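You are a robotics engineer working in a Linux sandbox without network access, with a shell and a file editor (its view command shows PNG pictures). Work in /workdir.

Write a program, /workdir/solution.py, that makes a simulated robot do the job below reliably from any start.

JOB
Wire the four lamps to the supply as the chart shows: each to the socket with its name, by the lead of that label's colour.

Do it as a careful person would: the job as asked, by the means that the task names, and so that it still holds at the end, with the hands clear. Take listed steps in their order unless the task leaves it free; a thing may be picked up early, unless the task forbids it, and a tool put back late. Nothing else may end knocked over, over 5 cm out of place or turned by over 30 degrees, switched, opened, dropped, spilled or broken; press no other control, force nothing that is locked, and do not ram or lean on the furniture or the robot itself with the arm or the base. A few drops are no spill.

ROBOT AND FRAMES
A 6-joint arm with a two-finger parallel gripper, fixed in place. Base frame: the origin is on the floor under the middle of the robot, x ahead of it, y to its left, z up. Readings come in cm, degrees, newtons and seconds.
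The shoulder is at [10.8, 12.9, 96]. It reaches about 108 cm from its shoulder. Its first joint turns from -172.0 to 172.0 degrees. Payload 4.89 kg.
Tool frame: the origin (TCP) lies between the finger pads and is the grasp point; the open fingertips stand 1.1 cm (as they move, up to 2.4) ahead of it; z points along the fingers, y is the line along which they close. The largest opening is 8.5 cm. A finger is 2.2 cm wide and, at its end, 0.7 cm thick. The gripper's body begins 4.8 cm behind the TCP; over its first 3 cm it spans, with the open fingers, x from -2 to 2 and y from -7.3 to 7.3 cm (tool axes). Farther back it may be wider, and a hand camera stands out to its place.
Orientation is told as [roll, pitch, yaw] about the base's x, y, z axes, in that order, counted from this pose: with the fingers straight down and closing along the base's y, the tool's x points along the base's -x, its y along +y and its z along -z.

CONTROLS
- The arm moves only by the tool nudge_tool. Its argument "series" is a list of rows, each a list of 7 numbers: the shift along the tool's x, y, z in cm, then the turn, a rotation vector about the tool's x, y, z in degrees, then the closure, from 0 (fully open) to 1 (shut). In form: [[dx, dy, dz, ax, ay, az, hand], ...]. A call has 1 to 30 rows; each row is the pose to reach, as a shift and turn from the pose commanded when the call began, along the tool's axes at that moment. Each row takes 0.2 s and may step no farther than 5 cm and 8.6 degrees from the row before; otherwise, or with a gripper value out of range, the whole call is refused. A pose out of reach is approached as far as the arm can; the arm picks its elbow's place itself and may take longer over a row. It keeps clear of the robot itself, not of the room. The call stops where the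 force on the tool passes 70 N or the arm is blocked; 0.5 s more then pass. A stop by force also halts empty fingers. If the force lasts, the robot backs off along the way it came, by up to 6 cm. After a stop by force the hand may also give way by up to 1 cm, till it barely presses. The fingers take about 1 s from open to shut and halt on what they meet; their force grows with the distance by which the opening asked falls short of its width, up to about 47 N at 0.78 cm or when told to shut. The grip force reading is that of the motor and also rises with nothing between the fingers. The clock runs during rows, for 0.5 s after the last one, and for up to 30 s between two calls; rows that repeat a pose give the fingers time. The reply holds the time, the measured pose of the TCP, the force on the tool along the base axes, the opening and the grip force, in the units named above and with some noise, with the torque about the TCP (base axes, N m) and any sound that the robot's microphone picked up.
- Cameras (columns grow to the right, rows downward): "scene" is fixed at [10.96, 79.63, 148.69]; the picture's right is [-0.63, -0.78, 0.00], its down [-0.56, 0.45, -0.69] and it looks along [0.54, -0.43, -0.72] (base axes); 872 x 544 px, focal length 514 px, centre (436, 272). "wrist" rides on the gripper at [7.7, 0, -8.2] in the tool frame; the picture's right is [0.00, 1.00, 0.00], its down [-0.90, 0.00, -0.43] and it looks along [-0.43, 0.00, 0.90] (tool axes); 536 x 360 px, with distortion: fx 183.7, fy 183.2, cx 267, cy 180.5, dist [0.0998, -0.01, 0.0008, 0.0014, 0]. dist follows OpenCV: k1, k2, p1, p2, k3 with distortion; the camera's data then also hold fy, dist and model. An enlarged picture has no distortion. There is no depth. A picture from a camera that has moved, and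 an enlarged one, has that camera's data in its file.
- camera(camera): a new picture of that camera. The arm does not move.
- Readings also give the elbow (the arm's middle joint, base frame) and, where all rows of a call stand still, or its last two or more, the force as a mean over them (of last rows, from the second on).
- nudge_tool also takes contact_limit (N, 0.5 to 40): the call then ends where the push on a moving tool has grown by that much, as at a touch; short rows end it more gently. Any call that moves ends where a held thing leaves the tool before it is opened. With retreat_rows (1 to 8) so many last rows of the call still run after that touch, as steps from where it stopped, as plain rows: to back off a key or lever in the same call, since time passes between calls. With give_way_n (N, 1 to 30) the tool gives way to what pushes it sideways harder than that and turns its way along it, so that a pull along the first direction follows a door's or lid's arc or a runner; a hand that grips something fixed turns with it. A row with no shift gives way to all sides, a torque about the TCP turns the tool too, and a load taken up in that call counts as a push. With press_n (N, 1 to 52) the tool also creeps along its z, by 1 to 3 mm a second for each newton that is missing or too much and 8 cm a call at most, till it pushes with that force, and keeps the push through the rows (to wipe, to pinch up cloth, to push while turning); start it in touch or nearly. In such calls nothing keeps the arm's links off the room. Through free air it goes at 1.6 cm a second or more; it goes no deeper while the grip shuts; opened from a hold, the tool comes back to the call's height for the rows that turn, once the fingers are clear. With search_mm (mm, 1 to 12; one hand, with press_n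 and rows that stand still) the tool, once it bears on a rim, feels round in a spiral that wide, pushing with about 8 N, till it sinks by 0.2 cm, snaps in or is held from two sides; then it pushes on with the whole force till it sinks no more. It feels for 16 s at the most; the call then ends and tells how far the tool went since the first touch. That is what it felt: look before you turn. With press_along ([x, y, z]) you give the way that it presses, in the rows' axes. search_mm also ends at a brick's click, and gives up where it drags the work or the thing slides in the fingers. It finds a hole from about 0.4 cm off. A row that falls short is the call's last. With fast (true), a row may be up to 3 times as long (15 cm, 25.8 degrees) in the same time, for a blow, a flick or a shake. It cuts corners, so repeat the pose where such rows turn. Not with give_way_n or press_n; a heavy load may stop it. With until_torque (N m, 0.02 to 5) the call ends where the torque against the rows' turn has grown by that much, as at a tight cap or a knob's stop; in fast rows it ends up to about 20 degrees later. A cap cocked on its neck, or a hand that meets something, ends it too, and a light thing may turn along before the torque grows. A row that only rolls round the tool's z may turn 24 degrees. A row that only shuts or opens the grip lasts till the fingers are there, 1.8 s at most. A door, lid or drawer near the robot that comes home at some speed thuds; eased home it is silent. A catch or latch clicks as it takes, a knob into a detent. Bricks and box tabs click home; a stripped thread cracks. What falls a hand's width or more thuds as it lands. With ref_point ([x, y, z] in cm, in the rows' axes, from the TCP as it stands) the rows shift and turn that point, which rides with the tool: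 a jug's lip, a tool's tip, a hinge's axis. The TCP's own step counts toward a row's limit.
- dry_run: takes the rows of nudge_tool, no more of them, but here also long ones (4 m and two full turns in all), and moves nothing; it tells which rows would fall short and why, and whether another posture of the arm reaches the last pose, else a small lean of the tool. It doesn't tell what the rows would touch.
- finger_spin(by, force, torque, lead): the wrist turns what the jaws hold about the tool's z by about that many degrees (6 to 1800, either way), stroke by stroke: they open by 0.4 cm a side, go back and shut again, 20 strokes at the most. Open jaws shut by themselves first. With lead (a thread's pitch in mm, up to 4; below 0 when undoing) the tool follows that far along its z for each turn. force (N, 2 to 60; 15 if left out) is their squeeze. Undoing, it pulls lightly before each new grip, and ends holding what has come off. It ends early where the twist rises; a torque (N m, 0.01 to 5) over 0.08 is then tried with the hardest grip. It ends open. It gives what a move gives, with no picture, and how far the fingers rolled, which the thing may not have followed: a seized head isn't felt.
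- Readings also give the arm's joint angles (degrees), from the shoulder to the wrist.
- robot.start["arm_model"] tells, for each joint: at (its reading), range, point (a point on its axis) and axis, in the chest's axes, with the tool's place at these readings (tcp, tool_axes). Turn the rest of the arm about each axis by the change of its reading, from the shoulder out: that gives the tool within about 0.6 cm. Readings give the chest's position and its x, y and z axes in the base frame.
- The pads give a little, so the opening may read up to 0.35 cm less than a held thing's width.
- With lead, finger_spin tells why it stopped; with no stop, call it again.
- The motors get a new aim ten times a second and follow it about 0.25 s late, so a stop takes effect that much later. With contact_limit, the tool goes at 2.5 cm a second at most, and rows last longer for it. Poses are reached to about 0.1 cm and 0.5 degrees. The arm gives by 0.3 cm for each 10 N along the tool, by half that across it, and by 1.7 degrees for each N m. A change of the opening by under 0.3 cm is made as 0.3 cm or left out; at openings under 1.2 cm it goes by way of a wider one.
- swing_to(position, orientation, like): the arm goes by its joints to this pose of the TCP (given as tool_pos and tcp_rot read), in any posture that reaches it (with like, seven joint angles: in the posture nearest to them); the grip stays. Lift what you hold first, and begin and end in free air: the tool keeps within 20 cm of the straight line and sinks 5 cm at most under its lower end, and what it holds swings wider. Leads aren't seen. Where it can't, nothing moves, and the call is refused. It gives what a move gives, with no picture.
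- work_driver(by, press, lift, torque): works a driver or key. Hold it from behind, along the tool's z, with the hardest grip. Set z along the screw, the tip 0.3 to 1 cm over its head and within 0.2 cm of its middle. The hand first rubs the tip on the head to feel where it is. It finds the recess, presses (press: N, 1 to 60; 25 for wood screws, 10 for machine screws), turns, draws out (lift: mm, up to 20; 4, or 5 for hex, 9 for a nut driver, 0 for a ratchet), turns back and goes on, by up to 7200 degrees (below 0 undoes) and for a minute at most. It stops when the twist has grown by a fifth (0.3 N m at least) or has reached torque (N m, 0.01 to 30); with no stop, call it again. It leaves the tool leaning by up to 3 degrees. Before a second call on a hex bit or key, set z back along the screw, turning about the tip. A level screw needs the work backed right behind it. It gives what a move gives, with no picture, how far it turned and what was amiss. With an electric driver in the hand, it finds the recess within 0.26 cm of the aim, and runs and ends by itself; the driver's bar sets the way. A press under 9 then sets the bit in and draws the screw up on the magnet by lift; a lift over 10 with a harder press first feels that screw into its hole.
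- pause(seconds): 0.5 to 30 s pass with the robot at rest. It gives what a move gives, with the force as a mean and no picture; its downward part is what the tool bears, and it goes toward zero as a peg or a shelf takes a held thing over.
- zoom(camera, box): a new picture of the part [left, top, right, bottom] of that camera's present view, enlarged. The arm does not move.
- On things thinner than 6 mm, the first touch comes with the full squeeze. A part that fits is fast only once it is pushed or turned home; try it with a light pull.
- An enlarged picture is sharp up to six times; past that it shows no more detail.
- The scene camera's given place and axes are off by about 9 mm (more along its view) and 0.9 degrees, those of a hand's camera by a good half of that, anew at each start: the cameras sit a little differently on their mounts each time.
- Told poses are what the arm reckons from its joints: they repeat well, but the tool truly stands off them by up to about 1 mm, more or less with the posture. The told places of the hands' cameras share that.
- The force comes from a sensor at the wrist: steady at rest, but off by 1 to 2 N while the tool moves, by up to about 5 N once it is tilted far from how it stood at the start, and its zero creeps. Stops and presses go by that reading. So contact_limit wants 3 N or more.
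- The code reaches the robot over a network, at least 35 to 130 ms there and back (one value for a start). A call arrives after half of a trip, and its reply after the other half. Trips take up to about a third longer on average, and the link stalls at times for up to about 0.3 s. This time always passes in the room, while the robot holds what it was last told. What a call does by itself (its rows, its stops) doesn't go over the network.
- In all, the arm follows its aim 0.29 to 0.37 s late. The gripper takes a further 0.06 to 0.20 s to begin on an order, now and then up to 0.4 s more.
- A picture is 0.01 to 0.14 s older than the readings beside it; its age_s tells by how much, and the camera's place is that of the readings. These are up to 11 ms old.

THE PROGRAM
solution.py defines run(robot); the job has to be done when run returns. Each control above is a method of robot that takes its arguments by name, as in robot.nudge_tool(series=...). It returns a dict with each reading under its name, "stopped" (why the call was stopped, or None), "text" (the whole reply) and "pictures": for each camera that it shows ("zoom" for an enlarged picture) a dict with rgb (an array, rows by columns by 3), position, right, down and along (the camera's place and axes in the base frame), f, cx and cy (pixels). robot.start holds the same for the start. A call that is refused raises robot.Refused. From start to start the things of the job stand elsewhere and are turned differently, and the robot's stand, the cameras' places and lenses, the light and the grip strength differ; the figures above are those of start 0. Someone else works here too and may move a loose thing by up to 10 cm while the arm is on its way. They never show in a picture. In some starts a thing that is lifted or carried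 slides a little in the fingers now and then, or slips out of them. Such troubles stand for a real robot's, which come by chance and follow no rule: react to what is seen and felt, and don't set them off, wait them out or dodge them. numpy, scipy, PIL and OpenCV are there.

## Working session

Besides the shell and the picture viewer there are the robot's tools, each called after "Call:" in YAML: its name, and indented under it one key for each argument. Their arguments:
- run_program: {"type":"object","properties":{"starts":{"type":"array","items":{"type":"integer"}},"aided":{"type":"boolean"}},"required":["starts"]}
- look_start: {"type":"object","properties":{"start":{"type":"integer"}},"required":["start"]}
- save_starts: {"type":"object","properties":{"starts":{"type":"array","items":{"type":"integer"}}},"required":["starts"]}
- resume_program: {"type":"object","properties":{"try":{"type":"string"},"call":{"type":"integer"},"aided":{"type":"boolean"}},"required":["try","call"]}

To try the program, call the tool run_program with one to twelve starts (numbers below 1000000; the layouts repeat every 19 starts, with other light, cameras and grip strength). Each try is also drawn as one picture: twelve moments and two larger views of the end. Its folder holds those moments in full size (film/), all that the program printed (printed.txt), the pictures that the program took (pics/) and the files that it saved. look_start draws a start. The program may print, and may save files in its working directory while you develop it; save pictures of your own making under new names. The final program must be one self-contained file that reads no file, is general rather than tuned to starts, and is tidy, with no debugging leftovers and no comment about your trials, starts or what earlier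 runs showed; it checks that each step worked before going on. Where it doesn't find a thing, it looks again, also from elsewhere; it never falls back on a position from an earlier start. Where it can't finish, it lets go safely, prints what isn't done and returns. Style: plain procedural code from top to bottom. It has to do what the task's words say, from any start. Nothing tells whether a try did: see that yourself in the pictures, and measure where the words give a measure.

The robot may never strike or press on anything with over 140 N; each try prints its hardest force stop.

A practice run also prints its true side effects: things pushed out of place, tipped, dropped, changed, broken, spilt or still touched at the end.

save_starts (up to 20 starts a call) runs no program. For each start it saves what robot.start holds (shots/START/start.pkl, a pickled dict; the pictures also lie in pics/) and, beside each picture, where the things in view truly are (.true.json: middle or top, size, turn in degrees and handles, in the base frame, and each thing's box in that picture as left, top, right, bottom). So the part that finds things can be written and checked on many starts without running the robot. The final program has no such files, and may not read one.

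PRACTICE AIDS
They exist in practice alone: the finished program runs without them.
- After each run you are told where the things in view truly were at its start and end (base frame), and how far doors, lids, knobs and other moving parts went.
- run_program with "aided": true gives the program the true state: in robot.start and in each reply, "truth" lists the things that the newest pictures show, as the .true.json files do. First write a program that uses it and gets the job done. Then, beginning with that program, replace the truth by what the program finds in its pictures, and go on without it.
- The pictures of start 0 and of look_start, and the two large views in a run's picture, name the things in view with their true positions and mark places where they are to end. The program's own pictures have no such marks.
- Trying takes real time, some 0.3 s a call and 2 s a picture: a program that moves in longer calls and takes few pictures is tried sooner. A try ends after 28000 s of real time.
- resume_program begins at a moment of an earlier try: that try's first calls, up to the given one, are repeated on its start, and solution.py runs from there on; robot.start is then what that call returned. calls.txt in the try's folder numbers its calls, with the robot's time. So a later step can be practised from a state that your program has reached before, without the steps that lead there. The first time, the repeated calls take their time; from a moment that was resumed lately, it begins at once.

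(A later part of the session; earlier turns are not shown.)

Call:
run_program:
  starts: [0,2,4,6,7,8]
  aided: true

```text
start 0: the program ran to its end; ended at 977 s after 530 calls; force stops 1, the hardest at 88 N; side effects: bi blue lead is still touched; picture: runs/018_start0/film.png
truly, at the start (base frame, cm): blue test lead middle [44.8, 64.2, 74.3]; blue plug middle [32.5, 60.3, 74.7], turned -62.0 degrees; blue plug middle [34.8, 56.1, 74.7], turned -62.0 degrees; red test lead middle [58.2, 64.2, 74.3]; red plug middle [47.3, 58.2, 74.7], turned -36.0 degrees; red plug middle [51.2, 55.4, 74.7], turned -36.0 degrees; green test lead middle [85.2, 26.1, 74.3]; green plug middle [73.8, 20.1, 74.7], turned -51.0 degrees; green plug middle [76.8, 16.3, 74.7], turned -51.0 degrees; yellow test lead middle [97.7, 15.3, 74.3]; yellow plug middle [87.8, 7.1, 74.7], turned -40.0 degrees; yellow plug middle [91.5, 4.1, 74.7], turned -40.0 degrees
truly, at the end (base frame, cm): blue test lead middle [54.7, 42.2, 82.1]; blue plug middle [38.6, 51.9, 74.7], turned -121.0 degrees; blue plug middle [62.7, 26.9, 84.4], turned -4.0 degrees; red test lead middle [63.1, 42.4, 82.0]; red plug middle [51.3, 35.7, 79.5], turned -46.0 degrees; red plug middle [69.3, 35.4, 78.7], turned -43.0 degrees; green test lead middle [71.9, 33.7, 81.8]; green plug middle [63.7, 41.0, 78.7], turned -46.0 degrees; green plug middle [64.1, 23.0, 79.5], turned -45.0 degrees; yellow test lead middle [63.4, 38.2, 84.5]; yellow plug middle [55.5, 31.5, 79.5], turned -45.0 degrees; yellow plug middle [58.0, 46.7, 78.7], turned -46.0 degrees; wiring chart middle [79.4, 63.1, 87.3], turned -54.0 degrees
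-0.2   0.14] tilt 2 (1.3s)
[ 505  943.2]       step [0. 0. 0.] at [ 4.59 -2.05  7.91] F [ 2.54 -0.91  1.69] 1.8
[ 506  944.6]       step [ 0.   0.  -0.4] at [ 4.57 -2.06  7.54] F [ 2.37 -1.36  1.86] 1.8
[ 507  945.9]       step [ 0.    0.   -0.13] at [ 4.57 -2.06  7.53] F [ 2.3  -1.46  4.71] 1.8
[ 508  945.9] pose_in_hand -> [-0.18  0.04  2.47] a 34.7 yaw 0.1 gap 0.27 borne 4.5 est tilt 4.8 | err [-0.12 -0.02  0.17] tilt 6 (1.3s)
[ 508  945.9] socket_seen -> [0. 0. 0.] 
[ 509  948.2]       step [0.   0.   0.64] at [ 4.58 -2.06  7.99] F [ 2.48 -0.49  2.1 ] 1.8
[ 509  948.2] take_aim -> [0.04 0.03 2.  ] a 34.7 yaw 0.1 gap 0.19 tip [1.93 0.04 3.31] (1.3s)
[ 511  951.5] line_up -> err [-0.    0.02  0.02] 0.7 
[ 512  952.6]       step [0. 0. 0.] at [ 3.01 -1.7   8.05] F [ 2.11 -1.38  1.5 ] 1.8
[ 513  954.0]       step [ 0.    0.   -0.63] at [ 3.01 -1.7   7.72] F [ 1.59 -1.61  9.16] 1.8
[ 514  955.3]       step [-0.01 -0.   -0.3 ] at [ 3.01 -1.74  7.7 ] F [ 1.38 -1.48 17.65] 1.8
[ 515  956.4]       step [ 0.   -0.01  0.55] at [ 3.01 -1.69  7.73] F [ 1.98 -0.56  4.9 ] 1.8
[ 515  956.4] press -> False 1.06 
[ 516  957.4]       step [0.   0.   0.54] at [ 3.01 -1.68  8.18] F [ 2.06 -1.19  1.3 ] 1.8
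[ 518  958.9] pose_in_hand -> [0.16 0.03 2.12] a 24.7 yaw -0.0 gap 0.32 borne 3.9 est tilt 10.0 | err [-0.1  -0.43  0.15] tilt 2 
[ 520  962.4]       step [0. 0. 0.] at [ 4.64 -1.88  7.89] F [ 3.09 -0.31  2.03] 1.8
[ 521  963.8]       step [ 0.   0.  -0.4] at [ 4.64 -1.87  7.47] F [ 2.72 -1.45  2.18] 1.8
[ 522  965.1]       step [ 0.    0.   -0.13] at [ 4.61 -1.9   7.37] F [ 2.96 -1.11  3.  ] 1.8
[ 523  966.4]       step [ 0.    0.   -0.13] at [ 4.6  -1.92  7.35] F [ 3.29 -1.22  8.26] 1.8
[ 524  966.4] pose_in_hand -> [0.22 0.04 2.07] a 25.7 yaw 0.1 gap 0.35 borne 3.6 est tilt 0.9 | err [-0.1  -0.55  0.01] tilt 8 (1.6s)
[ 524  966.4] socket_seen -> [-0.    0.52  0.  ] 
[ 525  969.2]       step [0.   0.   0.64] at [ 4.66 -1.88  7.81] F [ 2.69 -1.26  1.9 ] 1.8
[ 525  969.2] take_aim -> [  58.5    -2.58 -124.55] a 25.7 yaw 0.1 gap -2.02 tip [  60.57   -2.58 -123.56] (1.6s)
[ 526  969.2]   ! nudge_tool stopped in row 13: the force on the tool passed its limit at 88 N (the readings are from after the stop); the commanded pose is now the measured one None F [-3.8, -5.7, 4.5] w 1.8 at [4.33 6.74 7.27]
The robot refused a call: row 1 steps farther than a row can; nothing moved
Not done: the blue lead is not in its supply socket.
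Not done: the blue lead is not in its lamp socket.

start 2: the program ran to its end; ended at 962 s after 894 calls; force stops 0; side effects: none; picture: runs/018_start2/film.png
truly, at the start (base frame, cm): blue test lead middle [26.5, 83.2, 74.3]; blue plug middle [18.7, 73.0, 74.7], turned -26.0 degrees; blue plug middle [23.0, 70.9, 74.7], turned -26.0 degrees; red test lead middle [43.8, 65.6, 74.3]; red plug middle [33.7, 58.3, 74.7], turned -51.0 degrees; red plug middle [36.8, 54.6, 74.7], turned -51.0 degrees; green test lead middle [61.1, 28.2, 74.3]; green plug middle [50.9, 19.8, 74.7], turned -15.0 degrees; green plug middle [55.5, 18.5, 74.7], turned -15.0 degrees; yellow test lead middle [82.4, 25.9, 74.3]; yellow plug middle [78.2, 13.8, 74.7], turned -9.0 degrees; yellow plug middle [82.9, 13.1, 74.7], turned -9.0 degrees
truly, at the end (base frame, cm): blue test lead middle [26.5, 83.2, 74.3]; blue plug middle [18.7, 73.0, 74.7], turned -26.0 degrees; blue plug middle [23.0, 70.9, 74.7], turned -26.0 degrees; red test lead middle [47.4, 48.2, 86.8]; red plug middle [55.2, 42.4, 78.7], turned -43.0 degrees; red plug middle [37.1, 42.8, 79.5], turned -45.0 degrees; green test lead middle [56.9, 37.9, 85.0]; green plug middle [49.5, 48.1, 78.7], turned -46.0 degrees; green plug middle [49.8, 30.1, 79.7], turned -45.0 degrees; yellow test lead middle [82.4, 25.9, 74.3]; yellow plug middle [78.2, 13.8, 74.7], turned -9.0 degrees; yellow plug middle [82.9, 13.1, 74.7], turned -9.0 degrees; wiring chart middle [73.3, 62.3, 87.3], turned -42.0 degrees
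33  816.0] connect -> ======= lamp yellow False (4.5s)
[ 733  816.0] connect ======= supply blue
[ 736  817.5] survey -> [] 
[ 739  819.0] survey -> [] 
[ 742  820.5] survey -> [] 
[ 745  822.0] survey -> [] 
[ 748  823.5] survey -> [] 
[ 751  825.0] survey -> [] 
[ 754  826.4] survey -> [] 
[ 757  827.9] survey -> [] 
[ 760  829.4] survey -> [] 
[ 763  830.9] survey -> [] 
[ 763  830.9] connect -> ======= supply blue False (3.6s)
[ 763  830.9] connect ======= lamp blue
[ 766  832.4] survey -> [] 
[ 769  834.0] survey -> [] 
[ 772  835.6] survey -> [] 
[ 775  837.1] survey -> [] 
[ 778  838.6] survey -> [] 
[ 781  840.1] survey -> [] 
[ 784  841.6] survey -> [] 
[ 787  843.2] survey -> [] 
[ 790  844.7] survey -> [] 
[ 793  846.2] survey -> [] 
[ 793  846.2] connect -> ======= lamp blue False (3.9s)
[ 796  849.5] inspect -> open [('lamp', 'red'), ('lamp', 'green'), ('supply', 'red'), ('supply', 'green'), ('supply', 'yellow'), ('lamp', 'yellow'), ('supply', 'blue'), ('lamp', 'blue')] 
[ 796  849.5] connect ======= lamp red
[ 799  850.5] survey -> [] 
[ 802  851.9] survey -> [] 
[ 805  853.4] survey -> [] 
[ 808  855.0] survey -> [[-34.0, 28.2]] 
[ 813  862.0] plug_in -> None 
[ 816  865.0] survey -> [[-2.6, 12.3], [-2.2, 15.3], [7.3, 14.7], [1.4, 21.2]] 
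[ 822  872.1] plug_in -> None 
[ 828  879.0] plug_in -> None (1.2s)
[ 834  885.9] plug_in -> None (2.5s)
[ 840  894.2] plug_in -> None 
[ 843  897.2] survey -> [[-12.7, 0.2], [-17.1, 2.8], [2.4, 14.0]] 
[ 849  904.8] plug_in -> [-9.01  0.02  5.48] head 47 down 89 roll 50 | err [0.09 0.03 0.04] tilt 0 (1.3s)
[ 855  912.1] plug_in -> None 
[ 861  918.7] plug_in -> [ 4.04 12.54  4.68] head 59 down 89 roll 58 | err [0.02 0.08 0.05] tilt 1 (1.0s)
[ 861  918.7] connect -> ======= lamp red True (10.6s)
[ 861  918.7] connect ======= lamp green
[ 864  922.0] survey -> [[10.2, 0.2], [-4.4, 14.2]] 
[ 870  929.4] plug_in -> None (2.4s)
[ 876  938.8] plug_in -> None (3.5s)
[ 879  944.2] survey -> [[12.8, 0.2]] 
[ 885  952.0] plug_in -> [ 8.96 -0.09  5.7 ] head 149 down 88 roll 30 | err [ 0.1  -0.02  0.06] tilt 1 
[ 888  955.1] survey -> [[-6.4, 13.8]] 
[ 894  961.7] plug_in -> [-3.96 12.53  4.7 ] head 16 down 90 roll 18 | err [0.09 0.04 0.07] tilt 1 (1.1s)
[ 894  961.7] connect -> ======= lamp green True (9.6s)
Not done: the yellow lead is not in its supply socket.
Not done: the yellow lead is not in its lamp socket.
Not done: the blue lead is not in its supply socket.
Not done: the blue lead is not in its lamp socket.

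start 4: the program ran to its end; ended at 948 s after 546 calls; force stops 0; side effects: none; picture: runs/018_start4/film.png
truly, at the start (base frame, cm): blue test lead middle [28.5, 80.5, 74.3]; blue plug middle [19.2, 71.7, 74.7], turned -36.0 degrees; blue plug middle [23.0, 68.9, 74.7], turned -36.0 degrees; red test lead middle [26.9, 63.4, 74.3]; red plug middle [19.4, 52.9, 74.7], turned -25.0 degrees; red plug middle [23.8, 50.9, 74.7], turned -25.0 degrees; green test lead middle [58.8, 33.0, 74.3]; green plug middle [47.5, 25.9, 74.7], turned -30.0 degrees; green plug middle [51.7, 23.5, 74.7], turned -30.0 degrees; yellow test lead middle [74.8, 30.6, 74.3]; yellow plug middle [63.5, 24.6, 74.7], turned -51.0 degrees; yellow plug middle [66.5, 20.9, 74.7], turned -51.0 degrees
truly, at the end (base frame, cm): blue test lead middle [52.5, 48.6, 85.3]; blue plug middle [60.8, 43.8, 78.7], turned -45.0 degrees; blue plug middle [45.6, 41.4, 79.5], turned -45.0 degrees; red test lead middle [47.3, 57.3, 82.7]; red plug middle [37.1, 49.9, 79.5], turned -46.0 degrees; red plug middle [55.1, 49.6, 78.8], turned -44.0 degrees; green test lead middle [56.8, 43.7, 83.6]; green plug middle [49.5, 55.1, 78.7], turned -46.0 degrees; green plug middle [49.8, 37.1, 79.5], turned -45.0 degrees; yellow test lead middle [49.0, 52.7, 84.8]; yellow plug middle [41.4, 45.7, 79.5], turned -45.0 degrees; yellow plug middle [43.8, 60.8, 78.7], turned -46.0 degrees
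 1.79
[ 521  904.7]       step [ 0.    0.   -0.13] at [13.58 10.76  7.28] F [0.03 0.35 3.61] 1.79
[ 522  904.7] pose_in_hand -> [-0.39  0.02  2.32] a 51.4 yaw 0.0 gap 0.29 borne 4.8 est tilt 0.7 | err [ 0.04 -0.02  0.11] tilt 0 
[ 522  904.7] socket_seen -> [-0.08 -0.04  0.  ] 
[ 523  906.5]       step [0.   0.   0.71] at [13.58 10.81  7.69] F [ 0.28  0.71 -1.6 ] 1.79
[ 523  906.5] take_aim -> [-0.38  0.02  2.3 ] a 51.4 yaw 0.0 gap 0.28 tip [1.05 0.02 4.1 ] 
[ 524  908.0] line_up -> err [-0.01  0.01  0.1 ] 0.4 
[ 525  909.1]       step [0. 0. 0.] at [11.92 10.75  7.71] F [ 0.67  1.24 -1.3 ] 1.79
[ 526  910.3]       step [ 0.   0.  -0.7] at [11.92 10.72  7.12] F [0.28 0.04 1.08] 1.79
[ 527  911.6]       step [-0.   -0.01 -0.3 ] at [11.94 10.72  6.89] F [0.36 0.72 3.92] 1.79
[ 528  912.9]       step [-0.   -0.01 -0.3 ] at [11.92 10.69  6.79] F [0.08 0.01 7.59] 1.79
[ 529  914.1]       step [-0.01 -0.01 -0.3 ] at [11.94 10.67  6.68] F [-0.19 -0.38 11.81] 1.79
[ 530  914.1]   ! nudge_tool None snap F [0.3, 0.7, 10.5] w 1.79 at [11.86 10.63  6.22]
[ 530  915.4]       step [-0.01 -0.02 -0.3 ] at [11.96 10.72  6.27] F [ 0.1   0.84 10.25] 1.79
[ 531  916.5]       step [0.02 0.01 0.43] at [11.96 10.74  6.28] F [0.13 1.84 2.3 ] 1.79
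[ 531  916.5] press -> True 0.03 
[ 535  921.0]   ! nudge_tool stopped in row 4: the force on the tool changed by as much as was asked; the commanded pose now lies on the row's line, as far along as the tool got None F [1.1, 3.0, -1.0] w 3.17 at [14.27 -3.37 11.83]
[ 537  942.4] come_clear -> at [24.02  3.99 29.92] 
[ 537  942.4] connect -> ======= lamp blue True (4.4s)
[ 539  945.6]     fit 539 moved [-0.03  0.09  0.  ] 0.8deg [1.   0.33 1.  ]  | err [0.06 0.13 0.13] tilt 1
[ 540  945.6]     fit 540 moved [-0.   -0.01  0.06] 1.4deg [0.81 0.   1.  ]  | err [0.07 0.08 0.18] tilt 1
[ 541  945.6]     fit 541 moved [-0.12 -0.    0.11] 1.0deg [0.63 0.33 1.  ]  | err [ 0.1  -0.01  0.14] tilt 2
[ 542  945.6]     fit 542 moved [-0.02 -0.02  0.06] 0.9deg [0.82 0.33 0.88]  | err [0.11 0.09 0.19] tilt 1
[ 543  945.6]     fit 543 moved [ 0.01 -0.01  0.04] 0.5deg [1. 0. 1.]  | err [0.1  0.01 0.16] tilt 1
[ 544  945.6]     fit 544 moved [ 0.01 -0.04 -0.02] 2.0deg [1. 1. 1.]  | err [0.09 0.02 0.1 ] tilt 2
[ 545  945.6]     fit 545 moved [ 0.03 -0.06  0.15] 0.8deg [1. 0. 1.]  | err [0.14 0.   0.27] tilt 1
[ 546  945.6]     fit 546 moved [-0.03 -0.05  0.15] 0.4deg [1.   0.25 1.  ]  | err [ 0.08 -0.08  0.27] tilt 1
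[ 546  945.6] inspect -> open [] (1.5s)

start 6: the program ran to its end; ended at 839 s after 423 calls; force stops 0; side effects: none; picture: runs/018_start6/film.png
truly, at the start (base frame, cm): blue test lead middle [35.8, 83.5, 74.3]; blue plug middle [25.4, 76.0, 74.7], turned -44.0 degrees; blue plug middle [28.8, 72.7, 74.7], turned -44.0 degrees; red test lead middle [54.2, 81.7, 74.3]; red plug middle [43.0, 75.4, 74.7], turned -50.0 degrees; red plug middle [46.1, 71.7, 74.7], turned -50.0 degrees; green test lead middle [75.1, 38.5, 74.3]; green plug middle [63.7, 32.6, 74.7], turned -52.0 degrees; green plug middle [66.6, 28.8, 74.7], turned -52.0 degrees; yellow test lead middle [83.7, 29.0, 74.3]; yellow plug middle [72.6, 22.5, 74.7], turned -49.0 degrees; yellow plug middle [75.8, 18.9, 74.7], turned -49.0 degrees
truly, at the end (base frame, cm): blue test lead middle [59.6, 56.0, 85.2]; blue plug middle [67.9, 50.9, 78.7], turned -45.0 degrees; blue plug middle [52.7, 48.4, 79.5], turned -45.0 degrees; red test lead middle [54.1, 62.7, 83.5]; red plug middle [62.2, 56.6, 78.7], turned -43.0 degrees; red plug middle [44.2, 56.9, 79.5], turned -45.0 degrees; green test lead middle [64.4, 54.5, 83.5]; green plug middle [56.6, 62.2, 78.7], turned -47.0 degrees; green plug middle [57.0, 44.2, 79.5], turned -44.0 degrees; yellow test lead middle [56.2, 59.5, 84.5]; yellow plug middle [48.4, 52.7, 79.5], turned -44.0 degrees; yellow plug middle [50.9, 67.9, 78.7], turned -45.0 degrees
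6.6]       step [ 0.    0.   -0.13] at [13.54 10.58  7.19] F [-1.94  0.02  7.37] 1.79
[ 398  796.6] pose_in_hand -> [-0.55 -0.02  2.43] a 51.0 yaw -0.4 gap 0.26 borne 4.7 est tilt 0.9 | err [-0.01  0.06 -0.07] tilt 1 (1.2s)
[ 398  796.6] socket_seen -> [0.03 0.03 0.  ] 
[ 399  798.9]       step [0.   0.   0.74] at [13.55 10.53  7.61] F [-1.9   1.35  1.8 ] 1.79
[ 399  798.9] take_aim -> [-0.56 -0.02  2.44] a 51.0 yaw -0.4 gap 0.26 tip [ 0.89 -0.04  4.22] (1.3s)
[ 401  802.1] line_up -> err [-0.02 -0.02  0.03] 0.5 
[ 402  803.3]       step [0. 0. 0.] at [12.   10.56  7.55] F [-2.24  0.79  1.28] 1.79
[ 403  804.6]       step [ 0.    0.   -0.64] at [12.01 10.53  7.04] F [-1.59 -0.09  3.68] 1.79
[ 404  806.0]       step [ 0.01 -0.01 -0.3 ] at [12.03 10.5   6.89] F [-1.89 -0.35  7.57] 1.79
[ 405  807.3]       step [ 0.   -0.01 -0.3 ] at [12.03 10.49  6.75] F [-1.69 -0.52 10.36] 1.79
[ 406  808.6]       step [ 0.01 -0.02 -0.3 ] at [12.01 10.5   6.67] F [-1.95 -0.99 14.52] 1.79
[ 407  810.0]       step [ 0.   -0.02 -0.3 ] at [12.03 10.47  6.54] F [-2.41 -1.98 18.23] 1.79
[ 408  811.3]       step [-0.   -0.03 -0.45] at [12.03 10.45  6.52] F [-3.3  -3.53 24.96] 1.79
[ 409  811.3]   ! nudge_tool None snap F [-1.3, 2.5, 25.9] w 1.79 at [12.02 10.39  6.1 ]
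[ 409  812.6]       step [-0.01 -0.05 -0.45] at [12.05 10.49  6.11] F [-3.36  0.88 25.16] 1.79
[ 410  813.8]       step [0.01 0.02 1.27] at [12.03 10.54  6.15] F [-2.4   1.42  4.3 ] 1.79
[ 410  813.8] press -> True 0.01 
[ 414  834.4] come_clear -> at [ 16.   -11.03  30.05] 
[ 414  834.4] connect -> ======= lamp blue True (4.1s)
[ 416  836.1]     fit 416 moved [-0.01  0.04 -0.03] 0.2deg [0.86 0.17 0.5 ]  | err [-0.09  0.06 -0.1 ] tilt 1
[ 417  836.1]     fit 417 moved [-0.03 -0.02  0.04] 1.3deg [0.96 0.5  1.  ]  | err [-0.13 -0.06 -0.03] tilt 1
[ 418  836.1]     fit 418 moved [-0.08 -0.02  0.04] 1.1deg [0.96 0.33 1.  ]  | err [-0.1  -0.03 -0.03] tilt 1
[ 419  836.1]     fit 419 moved [-0.   -0.02  0.05] 0.4deg [1.   0.33 1.  ]  | err [-0.04 -0.1  -0.02] tilt 1
[ 420  836.1]     fit 420 moved [-0.04  0.02  0.01] 0.2deg [1.  0.5 1. ]  | err [-0.09  0.01  0.02] tilt 1
[ 421  836.1]     fit 421 moved [-0.07  0.02  0.07] 1.1deg [1. 0. 1.]  | err [-0.13 -0.03  0.08] tilt 2
[ 422  836.1]     fit 422 moved [ 0.01 -0.02  0.14] 1.1deg [1. 0. 1.]  | err [-0.01 -0.09  0.15] tilt 1
[ 423  836.1]     fit 423 moved [-0.06 -0.03  0.1 ] 0.4deg [1.   0.25 1.  ]  | err [-0.02 -0.07  0.11] tilt 1
[ 423  836.1] inspect -> open [] (1.8s)

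start 7: the program ran to its end; ended at 912 s after 488 calls; force stops 0; side effects: none; picture: runs/018_start7/film.png
truly, at the start (base frame, cm): blue test lead middle [31.9, 66.4, 74.3]; blue plug middle [26.0, 55.0, 74.7], turned -16.0 degrees; blue plug middle [30.6, 53.6, 74.7], turned -16.0 degrees; red test lead middle [50.0, 63.3, 74.3]; red plug middle [40.1, 55.9, 74.7], turned -32.0 degrees; red plug middle [44.2, 53.4, 74.7], turned -32.0 degrees; green test lead middle [67.4, 18.3, 74.3]; green plug middle [59.0, 8.0, 74.7], turned -11.0 degrees; green plug middle [63.7, 7.1, 74.7], turned -11.0 degrees; yellow test lead middle [90.6, 13.1, 74.3]; yellow plug middle [78.9, 7.9, 74.7], turned -56.0 degrees; yellow plug middle [81.6, 4.0, 74.7], turned -56.0 degrees
truly, at the end (base frame, cm): blue test lead middle [59.7, 34.6, 84.6]; blue plug middle [67.9, 29.7, 78.7], turned -45.0 degrees; blue plug middle [52.7, 27.2, 79.5], turned -44.0 degrees; red test lead middle [56.1, 42.6, 82.5]; red plug middle [44.2, 35.7, 79.5], turned -46.0 degrees; red plug middle [62.2, 35.4, 78.7], turned -43.0 degrees; green test lead middle [64.1, 30.0, 83.1]; green plug middle [56.6, 41.0, 78.7], turned -46.0 degrees; green plug middle [56.9, 22.9, 79.5], turned -45.0 degrees; yellow test lead middle [56.2, 38.3, 84.2]; yellow plug middle [48.5, 31.5, 79.5], turned -43.0 degrees; yellow plug middle [50.9, 46.6, 78.7], turned -46.0 degrees
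_in_hand -> [-0.58 -0.03  2.28] a 59.0 yaw -0.6 gap 0.31 borne 4.4 est tilt 0.8 | err [-0.05  0.05  0.04] tilt 0 (1.6s)
[ 463  866.3] socket_seen -> [-0.02 -0.19  0.  ] 
[ 464  869.0]       step [0.   0.   0.69] at [13.63 10.68  7.75] F [-1.49 -1.48  0.6 ] 1.8
[ 464  869.0] take_aim -> [-0.53 -0.03  2.18] a 59.0 yaw -0.6 gap 0.25 tip [ 0.66 -0.06  4.15] (1.7s)
[ 465  870.5] line_up -> err [-0.    0.04  0.06] 0.5 
[ 466  871.7]       step [0. 0. 0.] at [11.94 10.78  7.7 ] F [-0.45 -1.43  0.58] 1.8
[ 467  873.1]       step [ 0.    0.   -0.66] at [11.99 10.81  7.22] F [-0.54 -0.04  3.97] 1.8
[ 468  874.4]       step [-0.    0.02 -0.3 ] at [11.99 10.81  7.01] F [-0.61  0.14  6.15] 1.8
[ 469  875.7]       step [-0.    0.02 -0.3 ] at [12.02 10.81  6.87] F [-1.84 -2.34  8.93] 1.8
[ 470  877.1]       step [-0.02 -0.01 -0.3 ] at [11.99 10.81  6.77] F [-0.01 -2.26 12.82] 1.8
[ 471  878.4]       step [ 0.01 -0.01 -0.3 ] at [12.01 10.8   6.5 ] F [-1.55 -1.28 15.41] 1.8
[ 472  878.4]   ! nudge_tool None snap F [-2.2, -1.5, 17.5] w 1.8 at [12.1  10.7   6.25]
[ 472  879.8]       step [-0.01  0.   -0.3 ] at [12.   10.79  6.28] F [-0.45 -2.56 17.11] 1.8
[ 473  880.9]       step [ 0.03 -0.    0.71] at [12.   10.8   6.29] F [-0.13  1.13  3.2 ] 1.8
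[ 473  880.9] press -> True 0.01 
[ 477  885.4]   ! nudge_tool stopped in row 4: the force on the tool changed by as much as was asked; the commanded pose now lies on the row's line, as far along as the tool got None F [-1.4, 0.4, 1.1] w 3.12 at [14.47 -2.8  11.94]
[ 479  906.6] come_clear -> at [24.04  3.93 29.95] 
[ 479  906.6] connect -> ======= lamp blue True (8.5s)
[ 481  910.0]     fit 481 moved [-0.04  0.1   0.07] 0.8deg [1.   0.33 1.  ]  | err [-0.14  0.19  0.17] tilt 0
[ 482  910.0]     fit 482 moved [0.03 0.02 0.12] 1.3deg [0.89 0.83 1.  ]  | err [-0.09  0.02  0.21] tilt 1
[ 483  910.0]     fit 483 moved [-0.05  0.02  0.15] 0.9deg [0.52 0.5  1.  ]  | err [-0.09  0.07  0.25] tilt 0
[ 484  910.0]     fit 484 moved [0.03 0.03 0.1 ] 1.0deg [0.86 0.33 0.88]  | err [-0.09  0.06  0.19] tilt 1
[ 485  910.0]     fit 485 moved [-0.02  0.05  0.08] 0.4deg [1. 0. 1.]  | err [-0.08  0.1   0.18] tilt 0
[ 486  910.0]     fit 486 moved [0.   0.03 0.01] 2.3deg [1. 1. 1.]  | err [-0.06  0.19  0.12] tilt 2
[ 487  910.0]     fit 487 moved [0.05 0.02 0.15] 0.4deg [1. 0. 1.]  | err [0.02 0.   0.25] tilt 1
[ 488  910.0]     fit 488 moved [0.   0.01 0.16] 0.4deg [1. 0. 1.]  | err [-0.04 -0.03  0.26] tilt 1
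[ 488  910.0] inspect -> open [] (1.8s)

start 8: the program ran to its end; ended at 47 s after 35 calls; force stops 0; side effects: none; picture: runs/018_start8/film.png
truly, at the start (base frame, cm): blue test lead middle [33.8, 73.9, 74.3]; blue plug middle [25.7, 63.9, 74.7], turned -28.0 degrees; blue plug middle [29.9, 61.6, 74.7], turned -28.0 degrees; red test lead middle [47.6, 75.7, 74.3]; red plug middle [38.6, 69.0, 74.7], turned -67.0 degrees; red plug middle [40.4, 64.6, 74.7], turned -67.0 degrees; green test lead middle [62.5, 37.8, 74.3]; green plug middle [50.1, 33.1, 74.7], turned -45.0 degrees; green plug middle [53.5, 29.7, 74.7], turned -45.0 degrees; yellow test lead middle [73.3, 31.9, 74.3]; yellow plug middle [63.5, 23.7, 74.7], turned -39.0 degrees; yellow plug middle [67.2, 20.6, 74.7], turned -39.0 degrees
truly, at the end (base frame, cm): blue test lead middle [33.8, 73.9, 74.3]; blue plug middle [25.7, 63.9, 74.7], turned -28.0 degrees; blue plug middle [29.9, 61.6, 74.7], turned -28.0 degrees; red test lead middle [47.6, 75.7, 74.3]; red plug middle [38.6, 69.0, 74.7], turned -67.0 degrees; red plug middle [40.4, 64.6, 74.7], turned -67.0 degrees; green test lead middle [62.5, 37.8, 74.3]; green plug middle [50.1, 33.1, 74.7], turned -45.0 degrees; green plug middle [53.5, 29.7, 74.7], turned -45.0 degrees; yellow test lead middle [73.3, 31.9, 74.3]; yellow plug middle [63.5, 23.7, 74.7], turned -39.0 degrees; yellow plug middle [67.2, 20.6, 74.7], turned -39.0 degrees
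The supply and the lamps were not found.
Not done: the red lead is not in its supply socket.
Not done: the red lead is not in its lamp socket.
Not done: the yellow lead is not in its supply socket.
Not done: the yellow lead is not in its lamp socket.
Not done: the green lead is not in its supply socket.
Not done: the green lead is not in its lamp socket.
Not done: the blue lead is not in its supply socket.
Not done: the blue lead is not in its lamp socket.
```

```bash
cd /workdir; grep -v "  step \|  fit " runs/018_start0/printed.txt | cut -c1-230
```

```text
[  13   21.4] calibrate -> 0.31 [-0.19  0.19  0.22 -0.1  -0.51 -0.67] [(array([64.48, 36.29, 77.57]), np.float64(-45.23)), (array([55.32, 27.19, 78.42]), np.float64(-45.22))] (4.1s)
[  13   21.4] connect ======= lamp red
[  16   27.6] survey -> [[-23.0, 14.0], [-27.7, 13.2]] 
[  22   34.5] plug_in -> [-23.    13.72   0.65] head 9 down 0 roll 1 | err [-0.07 -0.02  0.16] tilt 90 (1.6s)
[  22   34.5] choose_grasp -> fit False cost 0.0 w 1.8 open 3.4 held [0.15 0.   2.05] a 10.0 yaw 0.0 gap 0.30 
[  27   43.7] take -> True width 1.8 
[  28   45.1] resting_place -> [-25.5  -5.    0.7] head 0 down -0 roll 0 
[  30   54.8]   ! nudge_tool stopped in row 5: the force on the tool changed by as much as was asked; the commanded pose now lies on the row's line, as far along as the tool got None F [0.4, 1.0, 0.3] w 1.8 at [-25.37  -4.54   2.7
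[  39   68.2] plug_in -> [-25.47  -4.98   0.66] head 1 down -0 roll 0 | err [-0.14  0.02  0.17] tilt 90 (1.9s)
[  39   68.2] choose_grasp -> fit True cost 0.0 w 1.8 open 3.4 held [-0.54 -0.    2.22] a 60.0 yaw 0.0 gap 0.30 
[  44   77.6] take -> True width 1.8 
[  46   78.9] pose_in_hand -> [-0.56  0.04  2.2 ] a 60.8 yaw 0.7 gap 0.30 borne 4.9 est tilt 88.9 | err [-0.14  0.15  0.18] tilt 90 
[  47   98.3] bring_over -> True at [ 4.03 10.91  9.73] 
[  49  100.0] pose_in_hand -> [-0.57  0.04  2.26] a 55.3 yaw 0.2 gap 0.21 borne 4.9 est tilt 5.4 | err [-0.09  0.01  0.18] tilt 5 
[  53  104.0] pose_in_hand -> [-0.58  0.03  2.28] a 54.3 yaw -0.1 gap 0.20 borne 4.9 est tilt 1.1 | err [-0.05  0.05  0.17] tilt 0 
[  53  104.0] socket_seen -> [-0.06 -0.01  0.  ] 
[  54  105.4] take_aim -> [-0.57  0.03  2.27] a 54.3 yaw -0.1 gap 0.19 tip [0.77 0.02 4.13] 
[  55  107.0] line_up -> err [-0.   -0.03  0.02] 0.5 
[  61  113.4]   ! nudge_tool None snap F [-1.7, -1.0, 12.4] w 1.8 at [ 4.13 10.57  6.24]
[  62  115.9] press -> True 0.14 
[  66  128.8] come_clear -> at [ 3.97  8.72 29.98] 
[  66  128.8] connect -> ======= lamp red True (7.7s)
[  66  128.8] connect ======= lamp green
[  69  131.1] survey -> [[18.1, 5.0], [22.8, 4.5]] 
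[  75  137.9] plug_in -> [17.96  5.03  0.62] head -6 down 0 roll 1 | err [-0.09  0.1   0.13] tilt 90 (1.8s)
[  75  137.9] choose_grasp -> fit False cost 0.0 w 1.8 open 3.4 held [0.15 0.   2.03] a 10.0 yaw -0.0 gap 0.30 
[  80  148.2] take -> True width 1.8 
[  81  149.6] resting_place -> [25.5  -5.    0.71] head 15 down -0 roll 0 
[  92  171.5] plug_in -> [25.51 -4.92  0.81] head 15 down 10 roll 1 | err [-0.14  0.1   0.13] tilt 80 (1.7s)
[  92  171.5] choose_grasp -> fit True cost 0.0 w 1.8 open 3.4 held [-0.35  0.    2.11] a 60.0 yaw 0.0 gap 0.30 
[  97  181.9] take -> True width 1.8 
[  99  183.3] pose_in_hand -> [-0.34  0.04  2.12] a 60.1 yaw 0.0 gap 0.31 borne 5.0 est tilt 80.0 | err [-0.08  0.03  0.18] tilt 80 
[ 100  202.5] bring_over -> True at [-3.97 11.14  9.87] 
[ 102  204.3] pose_in_hand -> [-0.35  0.04  2.12] a 59.2 yaw 0.1 gap 0.30 borne 5.0 est tilt 0.7 | err [-0.15  0.08  0.19] tilt 0 
[ 107  209.6] pose_in_hand -> [-0.37  0.03  2.13] a 59.8 yaw -0.3 gap 0.30 borne 4.7 est tilt 0.7 | err [-0.15  0.08  0.17] tilt 0 
[ 107  209.6] socket_seen -> [-0.07 -0.03  0.  ] 
[ 108  211.0] take_aim -> [-0.37  0.03  2.13] a 59.8 yaw -0.3 gap 0.30 tip [0.78 0.02 4.12] 
[ 110  214.2] line_up -> err [-0.   -0.04 -0.01] 0.5 
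[ 116  220.7]   ! nudge_tool None snap F [0.2, -0.7, 11.4] w 1.8 at [-3.9  11.05  6.26]
[ 117  223.2] press -> True -0.02 
[ 121  236.1] come_clear -> at [-4.07  9.52 29.96] 
[ 121  236.1] connect -> ======= lamp green True (8.2s)
[ 121  236.1] connect ======= supply red
[ 124  238.1] survey -> [[-24.3, 11.0]] 
[ 130  245.3] plug_in -> [-24.38  10.9    0.74] head -40 down 0 roll 0 | err [-0.13  0.07  0.25] tilt 90 (1.7s)
[ 130  245.3] choose_grasp -> fit False cost 0.0 w 1.8 open 3.4 held [ 0.16 -0.    2.02] a 10.0 yaw 0.0 gap 0.30 
[ 135  255.3] take -> True width 1.8 
[ 136  256.6] resting_place -> [-24.     5.     0.72] head -75 down -0 roll 0 (1.1s)
[ 138  261.9]   ! nudge_tool stopped in row 5: the force on the tool changed by as much as was asked; the commanded pose now lies on the row's line, as far along as the tool got None F [0.6, 0.8, 0.4] w 1.8 at [-23.4    5.13   2.9
[ 147  276.9] plug_in -> [-23.66   5.27   0.75] head -43 down 1 roll 1 | err [-0.2   0.02  0.27] tilt 89 (1.5s)
[ 147  276.9] choose_grasp -> fit True cost 1.5 w 1.8 open 3.4 held [-0.23  0.    2.41] a 42.0 yaw -0.0 gap 0.30 
[ 152  287.2] take -> True width 1.8 
[ 154  288.5] pose_in_hand -> [-0.22  0.04  2.51] a 41.4 yaw 0.4 gap 0.36 borne 4.7 est tilt 89.9 | err [-0.09  0.06  0.17] tilt 90 
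[ 155  304.3] bring_over -> True at [-9.02 -2.   10.51] 
[ 157  306.1] pose_in_hand -> [-0.23  0.04  2.52] a 39.9 yaw 0.4 gap 0.34 borne 4.4 est tilt 1.5 | err [-0.07  0.01  0.1 ] tilt 0 (1.7s)
[ 162  312.9] pose_in_hand -> [-0.33  0.03  2.61] a 41.0 yaw 0.3 gap 0.34 borne 3.7 est tilt 1.4 | err [-0.08  0.18  0.16] tilt 1 (1.7s)
[ 162  312.9] socket_seen -> [0. 0. 0.] 
[ 163  315.6] take_aim -> [-0.22  0.03  2.39] a 41.0 yaw 0.3 gap 0.28 tip [1.51 0.04 3.9 ] (1.8s)
[ 169  325.8] line_up -> err [ 0.03 -0.01 -0.02] 0.4 
[ 173  330.7] press -> False 0.99 
[ 176  333.2] pose_in_hand -> [-0.24  0.04  2.53] a 39.2 yaw 0.1 gap 0.32 borne 4.3 est tilt 1.9 | err [-0.09  0.04  0.12] tilt 0 (1.8s)
[ 181  340.1] pose_in_hand -> [-0.23  0.03  2.52] a 38.8 yaw 0.1 gap 0.32 borne 4.4 est tilt 0.1 | err [-0.16  0.05  0.15] tilt 2 (1.8s)
[ 181  340.1] socket_seen -> [0. 0. 0.] 
[ 182  343.0] take_aim -> [-0.1   0.03  2.26] a 38.8 yaw 0.1 gap 0.26 tip [1.69 0.03 3.7 ] (1.9s)
[ 183  344.5] line_up -> err [0.02 0.01 0.03] 0.6 
[ 187  349.4] press -> False 0.99 
[ 190  351.9] pose_in_hand -> [-0.24  0.03  2.52] a 40.4 yaw -0.1 gap 0.33 borne 4.2 est tilt 1.7 | err [-0.13  0.07  0.2 ] tilt 2 (1.6s)
[ 195  358.6] pose_in_hand -> [-0.29  0.03  2.57] a 42.8 yaw -0.2 gap 0.37 borne 4.2 est tilt 2.6 | err [-0.09  0.07  0.15] tilt 1 (1.8s)
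[ 195  358.6] socket_seen -> [0. 0. 0.] 
[ 196  361.5] take_aim -> [-0.17  0.02  2.32] a 42.8 yaw -0.2 gap 0.29 tip [1.51 0.02 3.88] (2.0s)
[ 198  364.8] line_up -> err [ 0.02 -0.02 -0.05] 0.7 
[ 202  369.7] press -> False 1.02 
[ 205  372.2] pose_in_hand -> [-0.24  0.03  2.52] a 39.2 yaw -0.2 gap 0.32 borne 4.4 est tilt 3.6 | err [-0.09  0.05  0.09] tilt 2 (1.6s)
[ 210  378.8] pose_in_hand -> [-0.22  0.03  2.5 ] a 38.8 yaw -0.0 gap 0.31 borne 4.4 est tilt 0.3 | err [-0.1   0.01  0.14] tilt 2 (1.8s)
[ 210  378.8] socket_seen -> [0. 0. 0.] 
[ 211  381.6] take_aim -> [-0.08  0.03  2.21] a 38.8 yaw -0.0 gap 0.24 tip [1.71 0.02 3.65] (1.8s)
[ 214  386.7] line_up -> err [-0.03 -0.   -0.08] 0.7 
[ 218  391.6] press -> False 0.98 
[ 221  394.1] pose_in_hand -> [-0.26  0.03  2.54] a 39.2 yaw -0.0 gap 0.31 borne 4.2 est tilt 0.3 | err [-0.14  0.07  0.18] tilt 2 (1.8s)
[ 226  400.9] pose_in_hand -> [-0.23  0.03  2.5 ] a 38.9 yaw -0.0 gap 0.31 borne 4.4 est tilt 0.2 | err [-0.09  0.01  0.15] tilt 2 (1.7s)
[ 226  400.9] socket_seen -> [0. 0. 0.] 
[ 227  403.6] take_aim -> [-0.1   0.03  2.24] a 38.9 yaw -0.0 gap 0.24 tip [1.69 0.02 3.68] (1.8s)
[ 232  412.1] line_up -> err [0.01 0.03 0.  ] 0.8 
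[ 236  417.1] press -> False 1.01 
[ 239  419.5] pose_in_hand -> [-0.26  0.03  2.53] a 38.9 yaw -0.2 gap 0.31 borne 4.4 est tilt 0.2 | err [-0.11  0.08  0.14] tilt 2 (1.8s)
[ 244  426.4] pose_in_hand -> [-0.23  0.03  2.5 ] a 38.6 yaw -0.1 gap 0.30 borne 4.5 est tilt 0.5 | err [-0.11  0.01  0.15] tilt 2 (1.6s)
[ 244  426.4] socket_seen -> [0. 0. 0.] 
[ 245  429.0] take_aim -> [-0.11  0.03  2.25] a 38.6 yaw -0.1 gap 0.24 tip [1.69 0.02 3.68] (1.7s)
[ 247  432.3] line_up -> err [0.02 0.   0.04] 0.8 
[ 251  437.2] press -> False 0.96 
[ 254  439.7] pose_in_hand -> [-0.24  0.03  2.48] a 40.5 yaw -0.0 gap 0.32 borne 4.2 est tilt 2.0 | err [-0.15 -0.03  0.19] tilt 2 (1.8s)
[ 259  446.5] pose_in_hand -> [-0.33  0.04  2.58] a 40.6 yaw 0.3 gap 0.32 borne 3.8 est tilt 0.2 | err [-0.16  0.16  0.18] tilt 0 (1.7s)
[ 259  446.5] socket_seen -> [0. 0. 0.] 
[ 260  449.3] take_aim -> [-0.26  0.04  2.45] a 40.6 yaw 0.3 gap 0.28 tip [1.48 0.05 3.95] (1.8s)
[ 261  450.8] line_up -> err [0.   0.02 0.04] 0.9 
[ 265  455.7] press -> False 1.00 
[ 268  458.2] pose_in_hand -> [-0.24  0.04  2.5 ] a 39.3 yaw 0.1 gap 0.30 borne 4.4 est tilt 1.4 | err [-0.09  0.01  0.14] tilt 1 (1.7s)
[ 273  464.9] pose_in_hand -> [-0.33  0.03  2.58] a 41.1 yaw -0.1 gap 0.32 borne 3.7 est tilt 1.9 | err [-0.07  0.12  0.15] tilt 1 (1.6s)
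[ 273  464.9] socket_seen -> [0. 0. 0.] 
[ 274  467.6] take_aim -> [-0.21  0.03  2.34] a 41.1 yaw -0.1 gap 0.25 tip [1.52 0.02 3.85] (1.7s)
[ 275  469.2] line_up -> err [-0.01 -0.02  0.08] 0.9 
[ 281  475.6]   ! nudge_tool None snap F [0.2, -2.4, 13.2] w 1.8 at [-8.88 -2.19  6.81]
[ 282  478.1] press -> True -0.01 
[ 286  493.4] come_clear -> at [ -8.94 -11.6   30.05] 
[ 286  493.4] connect -> ======= supply red True (36.4s)
[ 286  493.4] connect ======= supply green
[ 289  495.7] survey -> [[23.0, -0.0]] 
[ 295  503.2] plug_in -> [22.96  0.09  0.85] head 39 down 7 roll 3 | err [-0.13  0.03  0.27] tilt 83 (1.6s)
[ 295  503.2] choose_grasp -> fit True cost 0.5 w 1.8 open 3.4 held [-0.34  0.    2.24] a 54.0 yaw 0.0 gap 0.30 
[ 300  514.1] take -> True width 1.8 
[ 302  515.4] pose_in_hand -> [-0.31  0.04  2.32] a 54.8 yaw 0.1 gap 0.39 borne 4.9 est tilt 82.5 | err [-0.17  0.01  0.2 ] tilt 83 
[ 303  529.4] bring_over -> True at [ 9.02 -1.62 10.69] 
[ 305  531.1] pose_in_hand -> [-0.37  0.04  2.38] a 53.5 yaw -0.0 gap 0.38 borne 4.5 est tilt 1.5 | err [-0.14  0.09  0.18] tilt 2 (1.5s)
[ 310  537.7] pose_in_hand -> [-0.38  0.04  2.39] a 52.8 yaw 0.2 gap 0.37 borne 4.4 est tilt 0.4 | err [-0.12  0.07  0.14] tilt 0 (1.1s)
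[ 310  537.7] socket_seen -> [0. 0. 0.] 
[ 311  540.0] take_aim -> [-0.3   0.04  2.24] a 52.8 yaw 0.2 gap 0.30 tip [1.08 0.04 4.07] (1.3s)
[ 312  541.5] line_up -> err [0.02 0.01 0.03] 0.3 
[ 316  546.4] press -> False 1.00 
[ 319  548.9] pose_in_hand -> [-0.36  0.04  2.36] a 53.6 yaw -0.0 gap 0.37 borne 4.5 est tilt 0.7 | err [-0.12  0.14  0.15] tilt 0 (1.3s)
[ 324  555.2] pose_in_hand -> [-0.4   0.04  2.4 ] a 52.5 yaw 0.4 gap 0.37 borne 4.3 est tilt 0.7 | err [-0.05  0.13  0.15] tilt 0 (1.1s)
[ 324  555.2] socket_seen -> [ 0.01 -0.08  0.  ] 
[ 325  557.4] take_aim -> [-0.33  0.04  2.28] a 52.5 yaw 0.4 gap 0.31 tip [1.07 0.06 4.1 ] (1.1s)
[ 327  560.7] line_up -> err [0.02 0.02 0.01] 0.6 
[ 333  567.1]   ! nudge_tool None snap F [2.4, -1.8, 11.8] w 1.8 at [ 9.12 -1.78  7.03]
[ 334  569.6] press -> True -0.02 
[ 338  585.1] come_clear -> at [  8.97 -10.71  29.96] 
[ 338  585.1] connect -> ======= supply green True (8.9s)
[ 338  585.1] connect ======= supply yellow
[ 341  587.2] survey -> [[37.1, 5.6], [41.9, 6.1]] 
[ 347  594.6] plug_in -> [37.03  5.86  0.59] head 5 down -0 roll 1 | err [-0.11  0.16  0.11] tilt 90 (1.3s)
[ 347  594.6] choose_grasp -> fit False cost 0.0 w 1.8 open 3.4 held [0.15 0.   2.05] a 10.0 yaw 0.0 gap 0.30 
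[ 352  603.6] take -> True width 1.8 
[ 353  605.0] resting_place -> [19.5 -7.   0.7] head -30 down 0 roll 0 (1.1s)
[ 364  631.0] plug_in -> [19.5  -7.01  0.65] head -27 down 0 roll 1 | err [-0.02  0.09  0.17] tilt 90 
[ 364  631.0] choose_grasp -> fit True cost 0.0 w 1.8 open 3.4 held [-0.54 -0.    2.22] a 60.0 yaw 0.0 gap 0.30 
[ 369  640.1] take -> True width 1.8 
[ 371  641.4] pose_in_hand -> [-0.52  0.04  2.22] a 60.9 yaw 0.5 gap 0.33 borne 4.6 est tilt 89.1 | err [-0.08  0.11  0.14] tilt 90 
[ 372  658.5] bring_over -> True at [-2.95 -1.54 10.72] 
[ 374  660.2] pose_in_hand -> [-0.56  0.04  2.24] a 60.0 yaw 0.3 gap 0.30 borne 4.8 est tilt 1.1 | err [-0.1   0.03  0.15] tilt 1 
[ 379  665.5] pose_in_hand -> [-0.56  0.04  2.24] a 59.8 yaw 0.2 gap 0.30 borne 4.8 est tilt 0.1 | err [-0.12  0.01  0.19] tilt 0 
[ 379  665.5] socket_seen -> [0. 0. 0.] 
[ 380  666.7] take_aim -> [-0.54  0.04  2.19] a 59.8 yaw 0.2 gap 0.27 tip [0.62 0.04 4.17] 
[ 381  668.2] line_up -> err [0.04 0.   0.04] 0.5 
[ 388  676.0]   ! nudge_tool None snap F [-1.5, -1.9, 22.2] w 1.8 at [-2.86 -1.73  7.05]
[ 389  678.5] press -> True 0.00 
[ 393  693.5] come_clear -> at [ -2.92 -10.3   29.97] 
[ 393  693.5] connect -> ======= supply yellow True (6.5s)
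[ 393  693.5] connect ======= lamp yellow
[ 396  695.5] survey -> [[31.1, 2.7]] 
[ 402  702.2] plug_in -> [30.98  2.8   0.8 ] head 83 down -0 roll 2 | err [-0.16  0.02  0.32] tilt 90 (1.6s)
[ 402  702.2] choose_grasp -> fit True cost 2.2 w 1.8 open 3.4 held [-0.35  0.    2.39] a 48.0 yaw -0.0 gap 0.30 
[ 407  713.7] take -> True width 1.8 
[ 409  715.1] pose_in_hand -> [-0.46  0.03  2.47] a 48.9 yaw -0.4 gap 0.31 borne 4.9 est tilt 89.4 | err [-0.12 -0.03  0.19] tilt 90 
[ 411  749.9] bring_over -> True at [-12.    10.49   9.61] 
[ 413  751.6] pose_in_hand -> [-0.48  0.03  2.51] a 46.8 yaw -0.5 gap 0.27 borne 3.9 est tilt 1.9 | err [-0.11  0.13  0.14] tilt 1 
[ 414  755.7] resting_place -> [-30.    1.    0.7] head -120 down -0 roll 0 (1.2s)
[ 425  783.2] plug_in -> [-28.54   0.47   1.09] head -68 down 18 roll 1 | err [-0.08 -0.03  0.2 ] tilt 72 (1.2s)
[ 425  783.2] choose_grasp -> fit True cost 0.0 w 1.8 open 3.4 held [-0.18  0.    2.02] a 60.0 yaw 0.0 gap 0.30 
[ 430  793.8] take -> True width 1.8 
[ 432  795.1] pose_in_hand -> [-0.2   0.04  2.03] a 60.8 yaw -0.1 gap 0.32 borne 5.0 est tilt 71.5 | err [-0.01  0.12  0.24] tilt 72 
[ 434  816.7] bring_over -> True at [-12.05  11.4    9.86] 
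[ 436  818.4] pose_in_hand -> [-0.18  0.04  2.09] a 55.5 yaw 0.2 gap 0.30 borne 4.7 est tilt 5.1 | err [-0.12  0.08  0.17] tilt 5 
[ 441  823.7] pose_in_hand -> [-0.25  0.03  2.17] a 55.6 yaw 0.1 gap 0.32 borne 4.7 est tilt 0.2 | err [-0.07  0.12  0.13] tilt 0 
[ 441  823.7] socket_seen -> [-0.06 -0.13  0.  ] 
[ 442  825.0] take_aim -> [-0.21  0.03  2.09] a 55.6 yaw 0.1 gap 0.28 tip [1.09 0.03 3.99] 
[ 443  826.5] line_up -> err [ 0.03  0.01 -0.  ] 0.3 
[ 450  834.3]   ! nudge_tool None snap F [-2.5, -1.4, 19.7] w 1.8 at [-11.9   10.97   6.23]
[ 451  836.7] press -> True -0.01 
[ 455  857.3] come_clear -> at [-16.05 -10.23  30.14] 
[ 455  857.3] connect -> ======= lamp yellow True (8.3s)
[ 455  857.3] connect ======= supply blue
[ 458  859.3] survey -> [[-35.1, 2.8], [-39.6, 4.2]] 
[ 464  867.4] plug_in -> [-35.1    2.66   0.7 ] head -15 down 1 roll 1 | err [-0.12  0.07  0.22] tilt 90 (1.0s)
[ 464  867.4] choose_grasp -> fit True cost 1.5 w 1.8 open 3.4 held [-0.22  0.    2.4 ] a 42.0 yaw -0.0 gap 0.30 
[ 469  876.7] take -> True width 1.8 
[ 471  878.0] pose_in_hand -> [-0.22  0.05  2.49] a 40.9 yaw 0.5 gap 0.34 borne 5.0 est tilt 90.2 | err [-0.11  0.05  0.13] tilt 90 
[ 472  900.8] bring_over -> True at [ 3.   -2.18 10.52] 
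[ 474  902.5] pose_in_hand -> [-0.17  0.04  2.47] a 35.4 yaw 0.1 gap 0.29 borne 4.4 est tilt 5.8 | err [-0.11 -0.02  0.15] tilt 5 (1.4s)
[ 479  909.0] pose_in_hand -> [-0.17  0.03  2.47] a 35.0 yaw -0.0 gap 0.28 borne 4.4 est tilt 0.1 | err [-0.13 -0.04  0.15] tilt 2 (1.4s)
[ 479  909.0] socket_seen -> [0. 0. 0.] 
[ 480  911.4] take_aim -> [0.01 0.02 2.1 ] a 35.0 yaw -0.0 gap 0.22 tip [1.89 0.02 3.42] (1.4s)
[ 481  913.0] line_up -> err [0.01 0.01 0.02] 0.4 
[ 485  917.9] press -> False 0.98 
[ 488  920.3] pose_in_hand -> [-0.04  0.03  2.32] a 30.7 yaw 0.0 gap 0.26 borne 3.7 est tilt 4.3 | err [-0.13 -0.23  0.06] tilt 1 (1.4s)
[ 493  926.7] pose_in_hand -> [-0.17  0.04  2.46] a 34.4 yaw 0.1 gap 0.27 borne 4.4 est tilt 3.5 | err [-0.11  0.01  0.16] tilt 6 (1.1s)
[ 493  926.7] socket_seen -> [0. 0. 0.] 
[ 494  928.9] take_aim -> [0.1  0.03 1.91] a 34.4 yaw 0.1 gap 0.18 tip [1.99 0.04 3.21] (1.2s)
[ 496  932.2] line_up -> err [-0.   -0.02 -0.01] 0.5 
[ 500  937.1] press -> False 1.03 
[ 503  939.5] pose_in_hand -> [-0.01  0.03  2.28] a 30.1 yaw 0.0 gap 0.26 borne 4.2 est tilt 4.2 | err [-0.1  -0.2   0.14] tilt 2 (1.3s)
[ 508  945.9] pose_in_hand -> [-0.18  0.04  2.47] a 34.7 yaw 0.1 gap 0.27 borne 4.5 est tilt 4.8 | err [-0.12 -0.02  0.17] tilt 6 (1.3s)
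[ 508  945.9] socket_seen -> [0. 0. 0.] 
[ 509  948.2] take_aim -> [0.04 0.03 2.  ] a 34.7 yaw 0.1 gap 0.19 tip [1.93 0.04 3.31] (1.3s)
[ 511  951.5] line_up -> err [-0.    0.02  0.02] 0.7 
[ 515  956.4] press -> False 1.06 
[ 518  958.9] pose_in_hand -> [0.16 0.03 2.12] a 24.7 yaw -0.0 gap 0.32 borne 3.9 est tilt 10.0 | err [-0.1  -0.43  0.15] tilt 2 
[ 524  966.4] pose_in_hand -> [0.22 0.04 2.07] a 25.7 yaw 0.1 gap 0.35 borne 3.6 est tilt 0.9 | err [-0.1  -0.55  0.01] tilt 8 (1.6s)
[ 524  966.4] socket_seen -> [-0.    0.52  0.  ] 
[ 525  969.2] take_aim -> [  58.5    -2.58 -124.55] a 25.7 yaw 0.1 gap -2.02 tip [  60.57   -2.58 -123.56] (1.6s)
[ 526  969.2]   ! nudge_tool stopped in row 13: the force on the tool passed its limit at 88 N (the readings are from after the stop); the commanded pose is now the measured one None F [-3.8, -5.7, 4.5] w 1.8 at [4.33 6.74 7.27]
The robot refused a call: row 1 steps farther than a row can; nothing moved
Not done: the blue lead is not in its supply socket.
Not done: the blue lead is not in its lamp socket.
```

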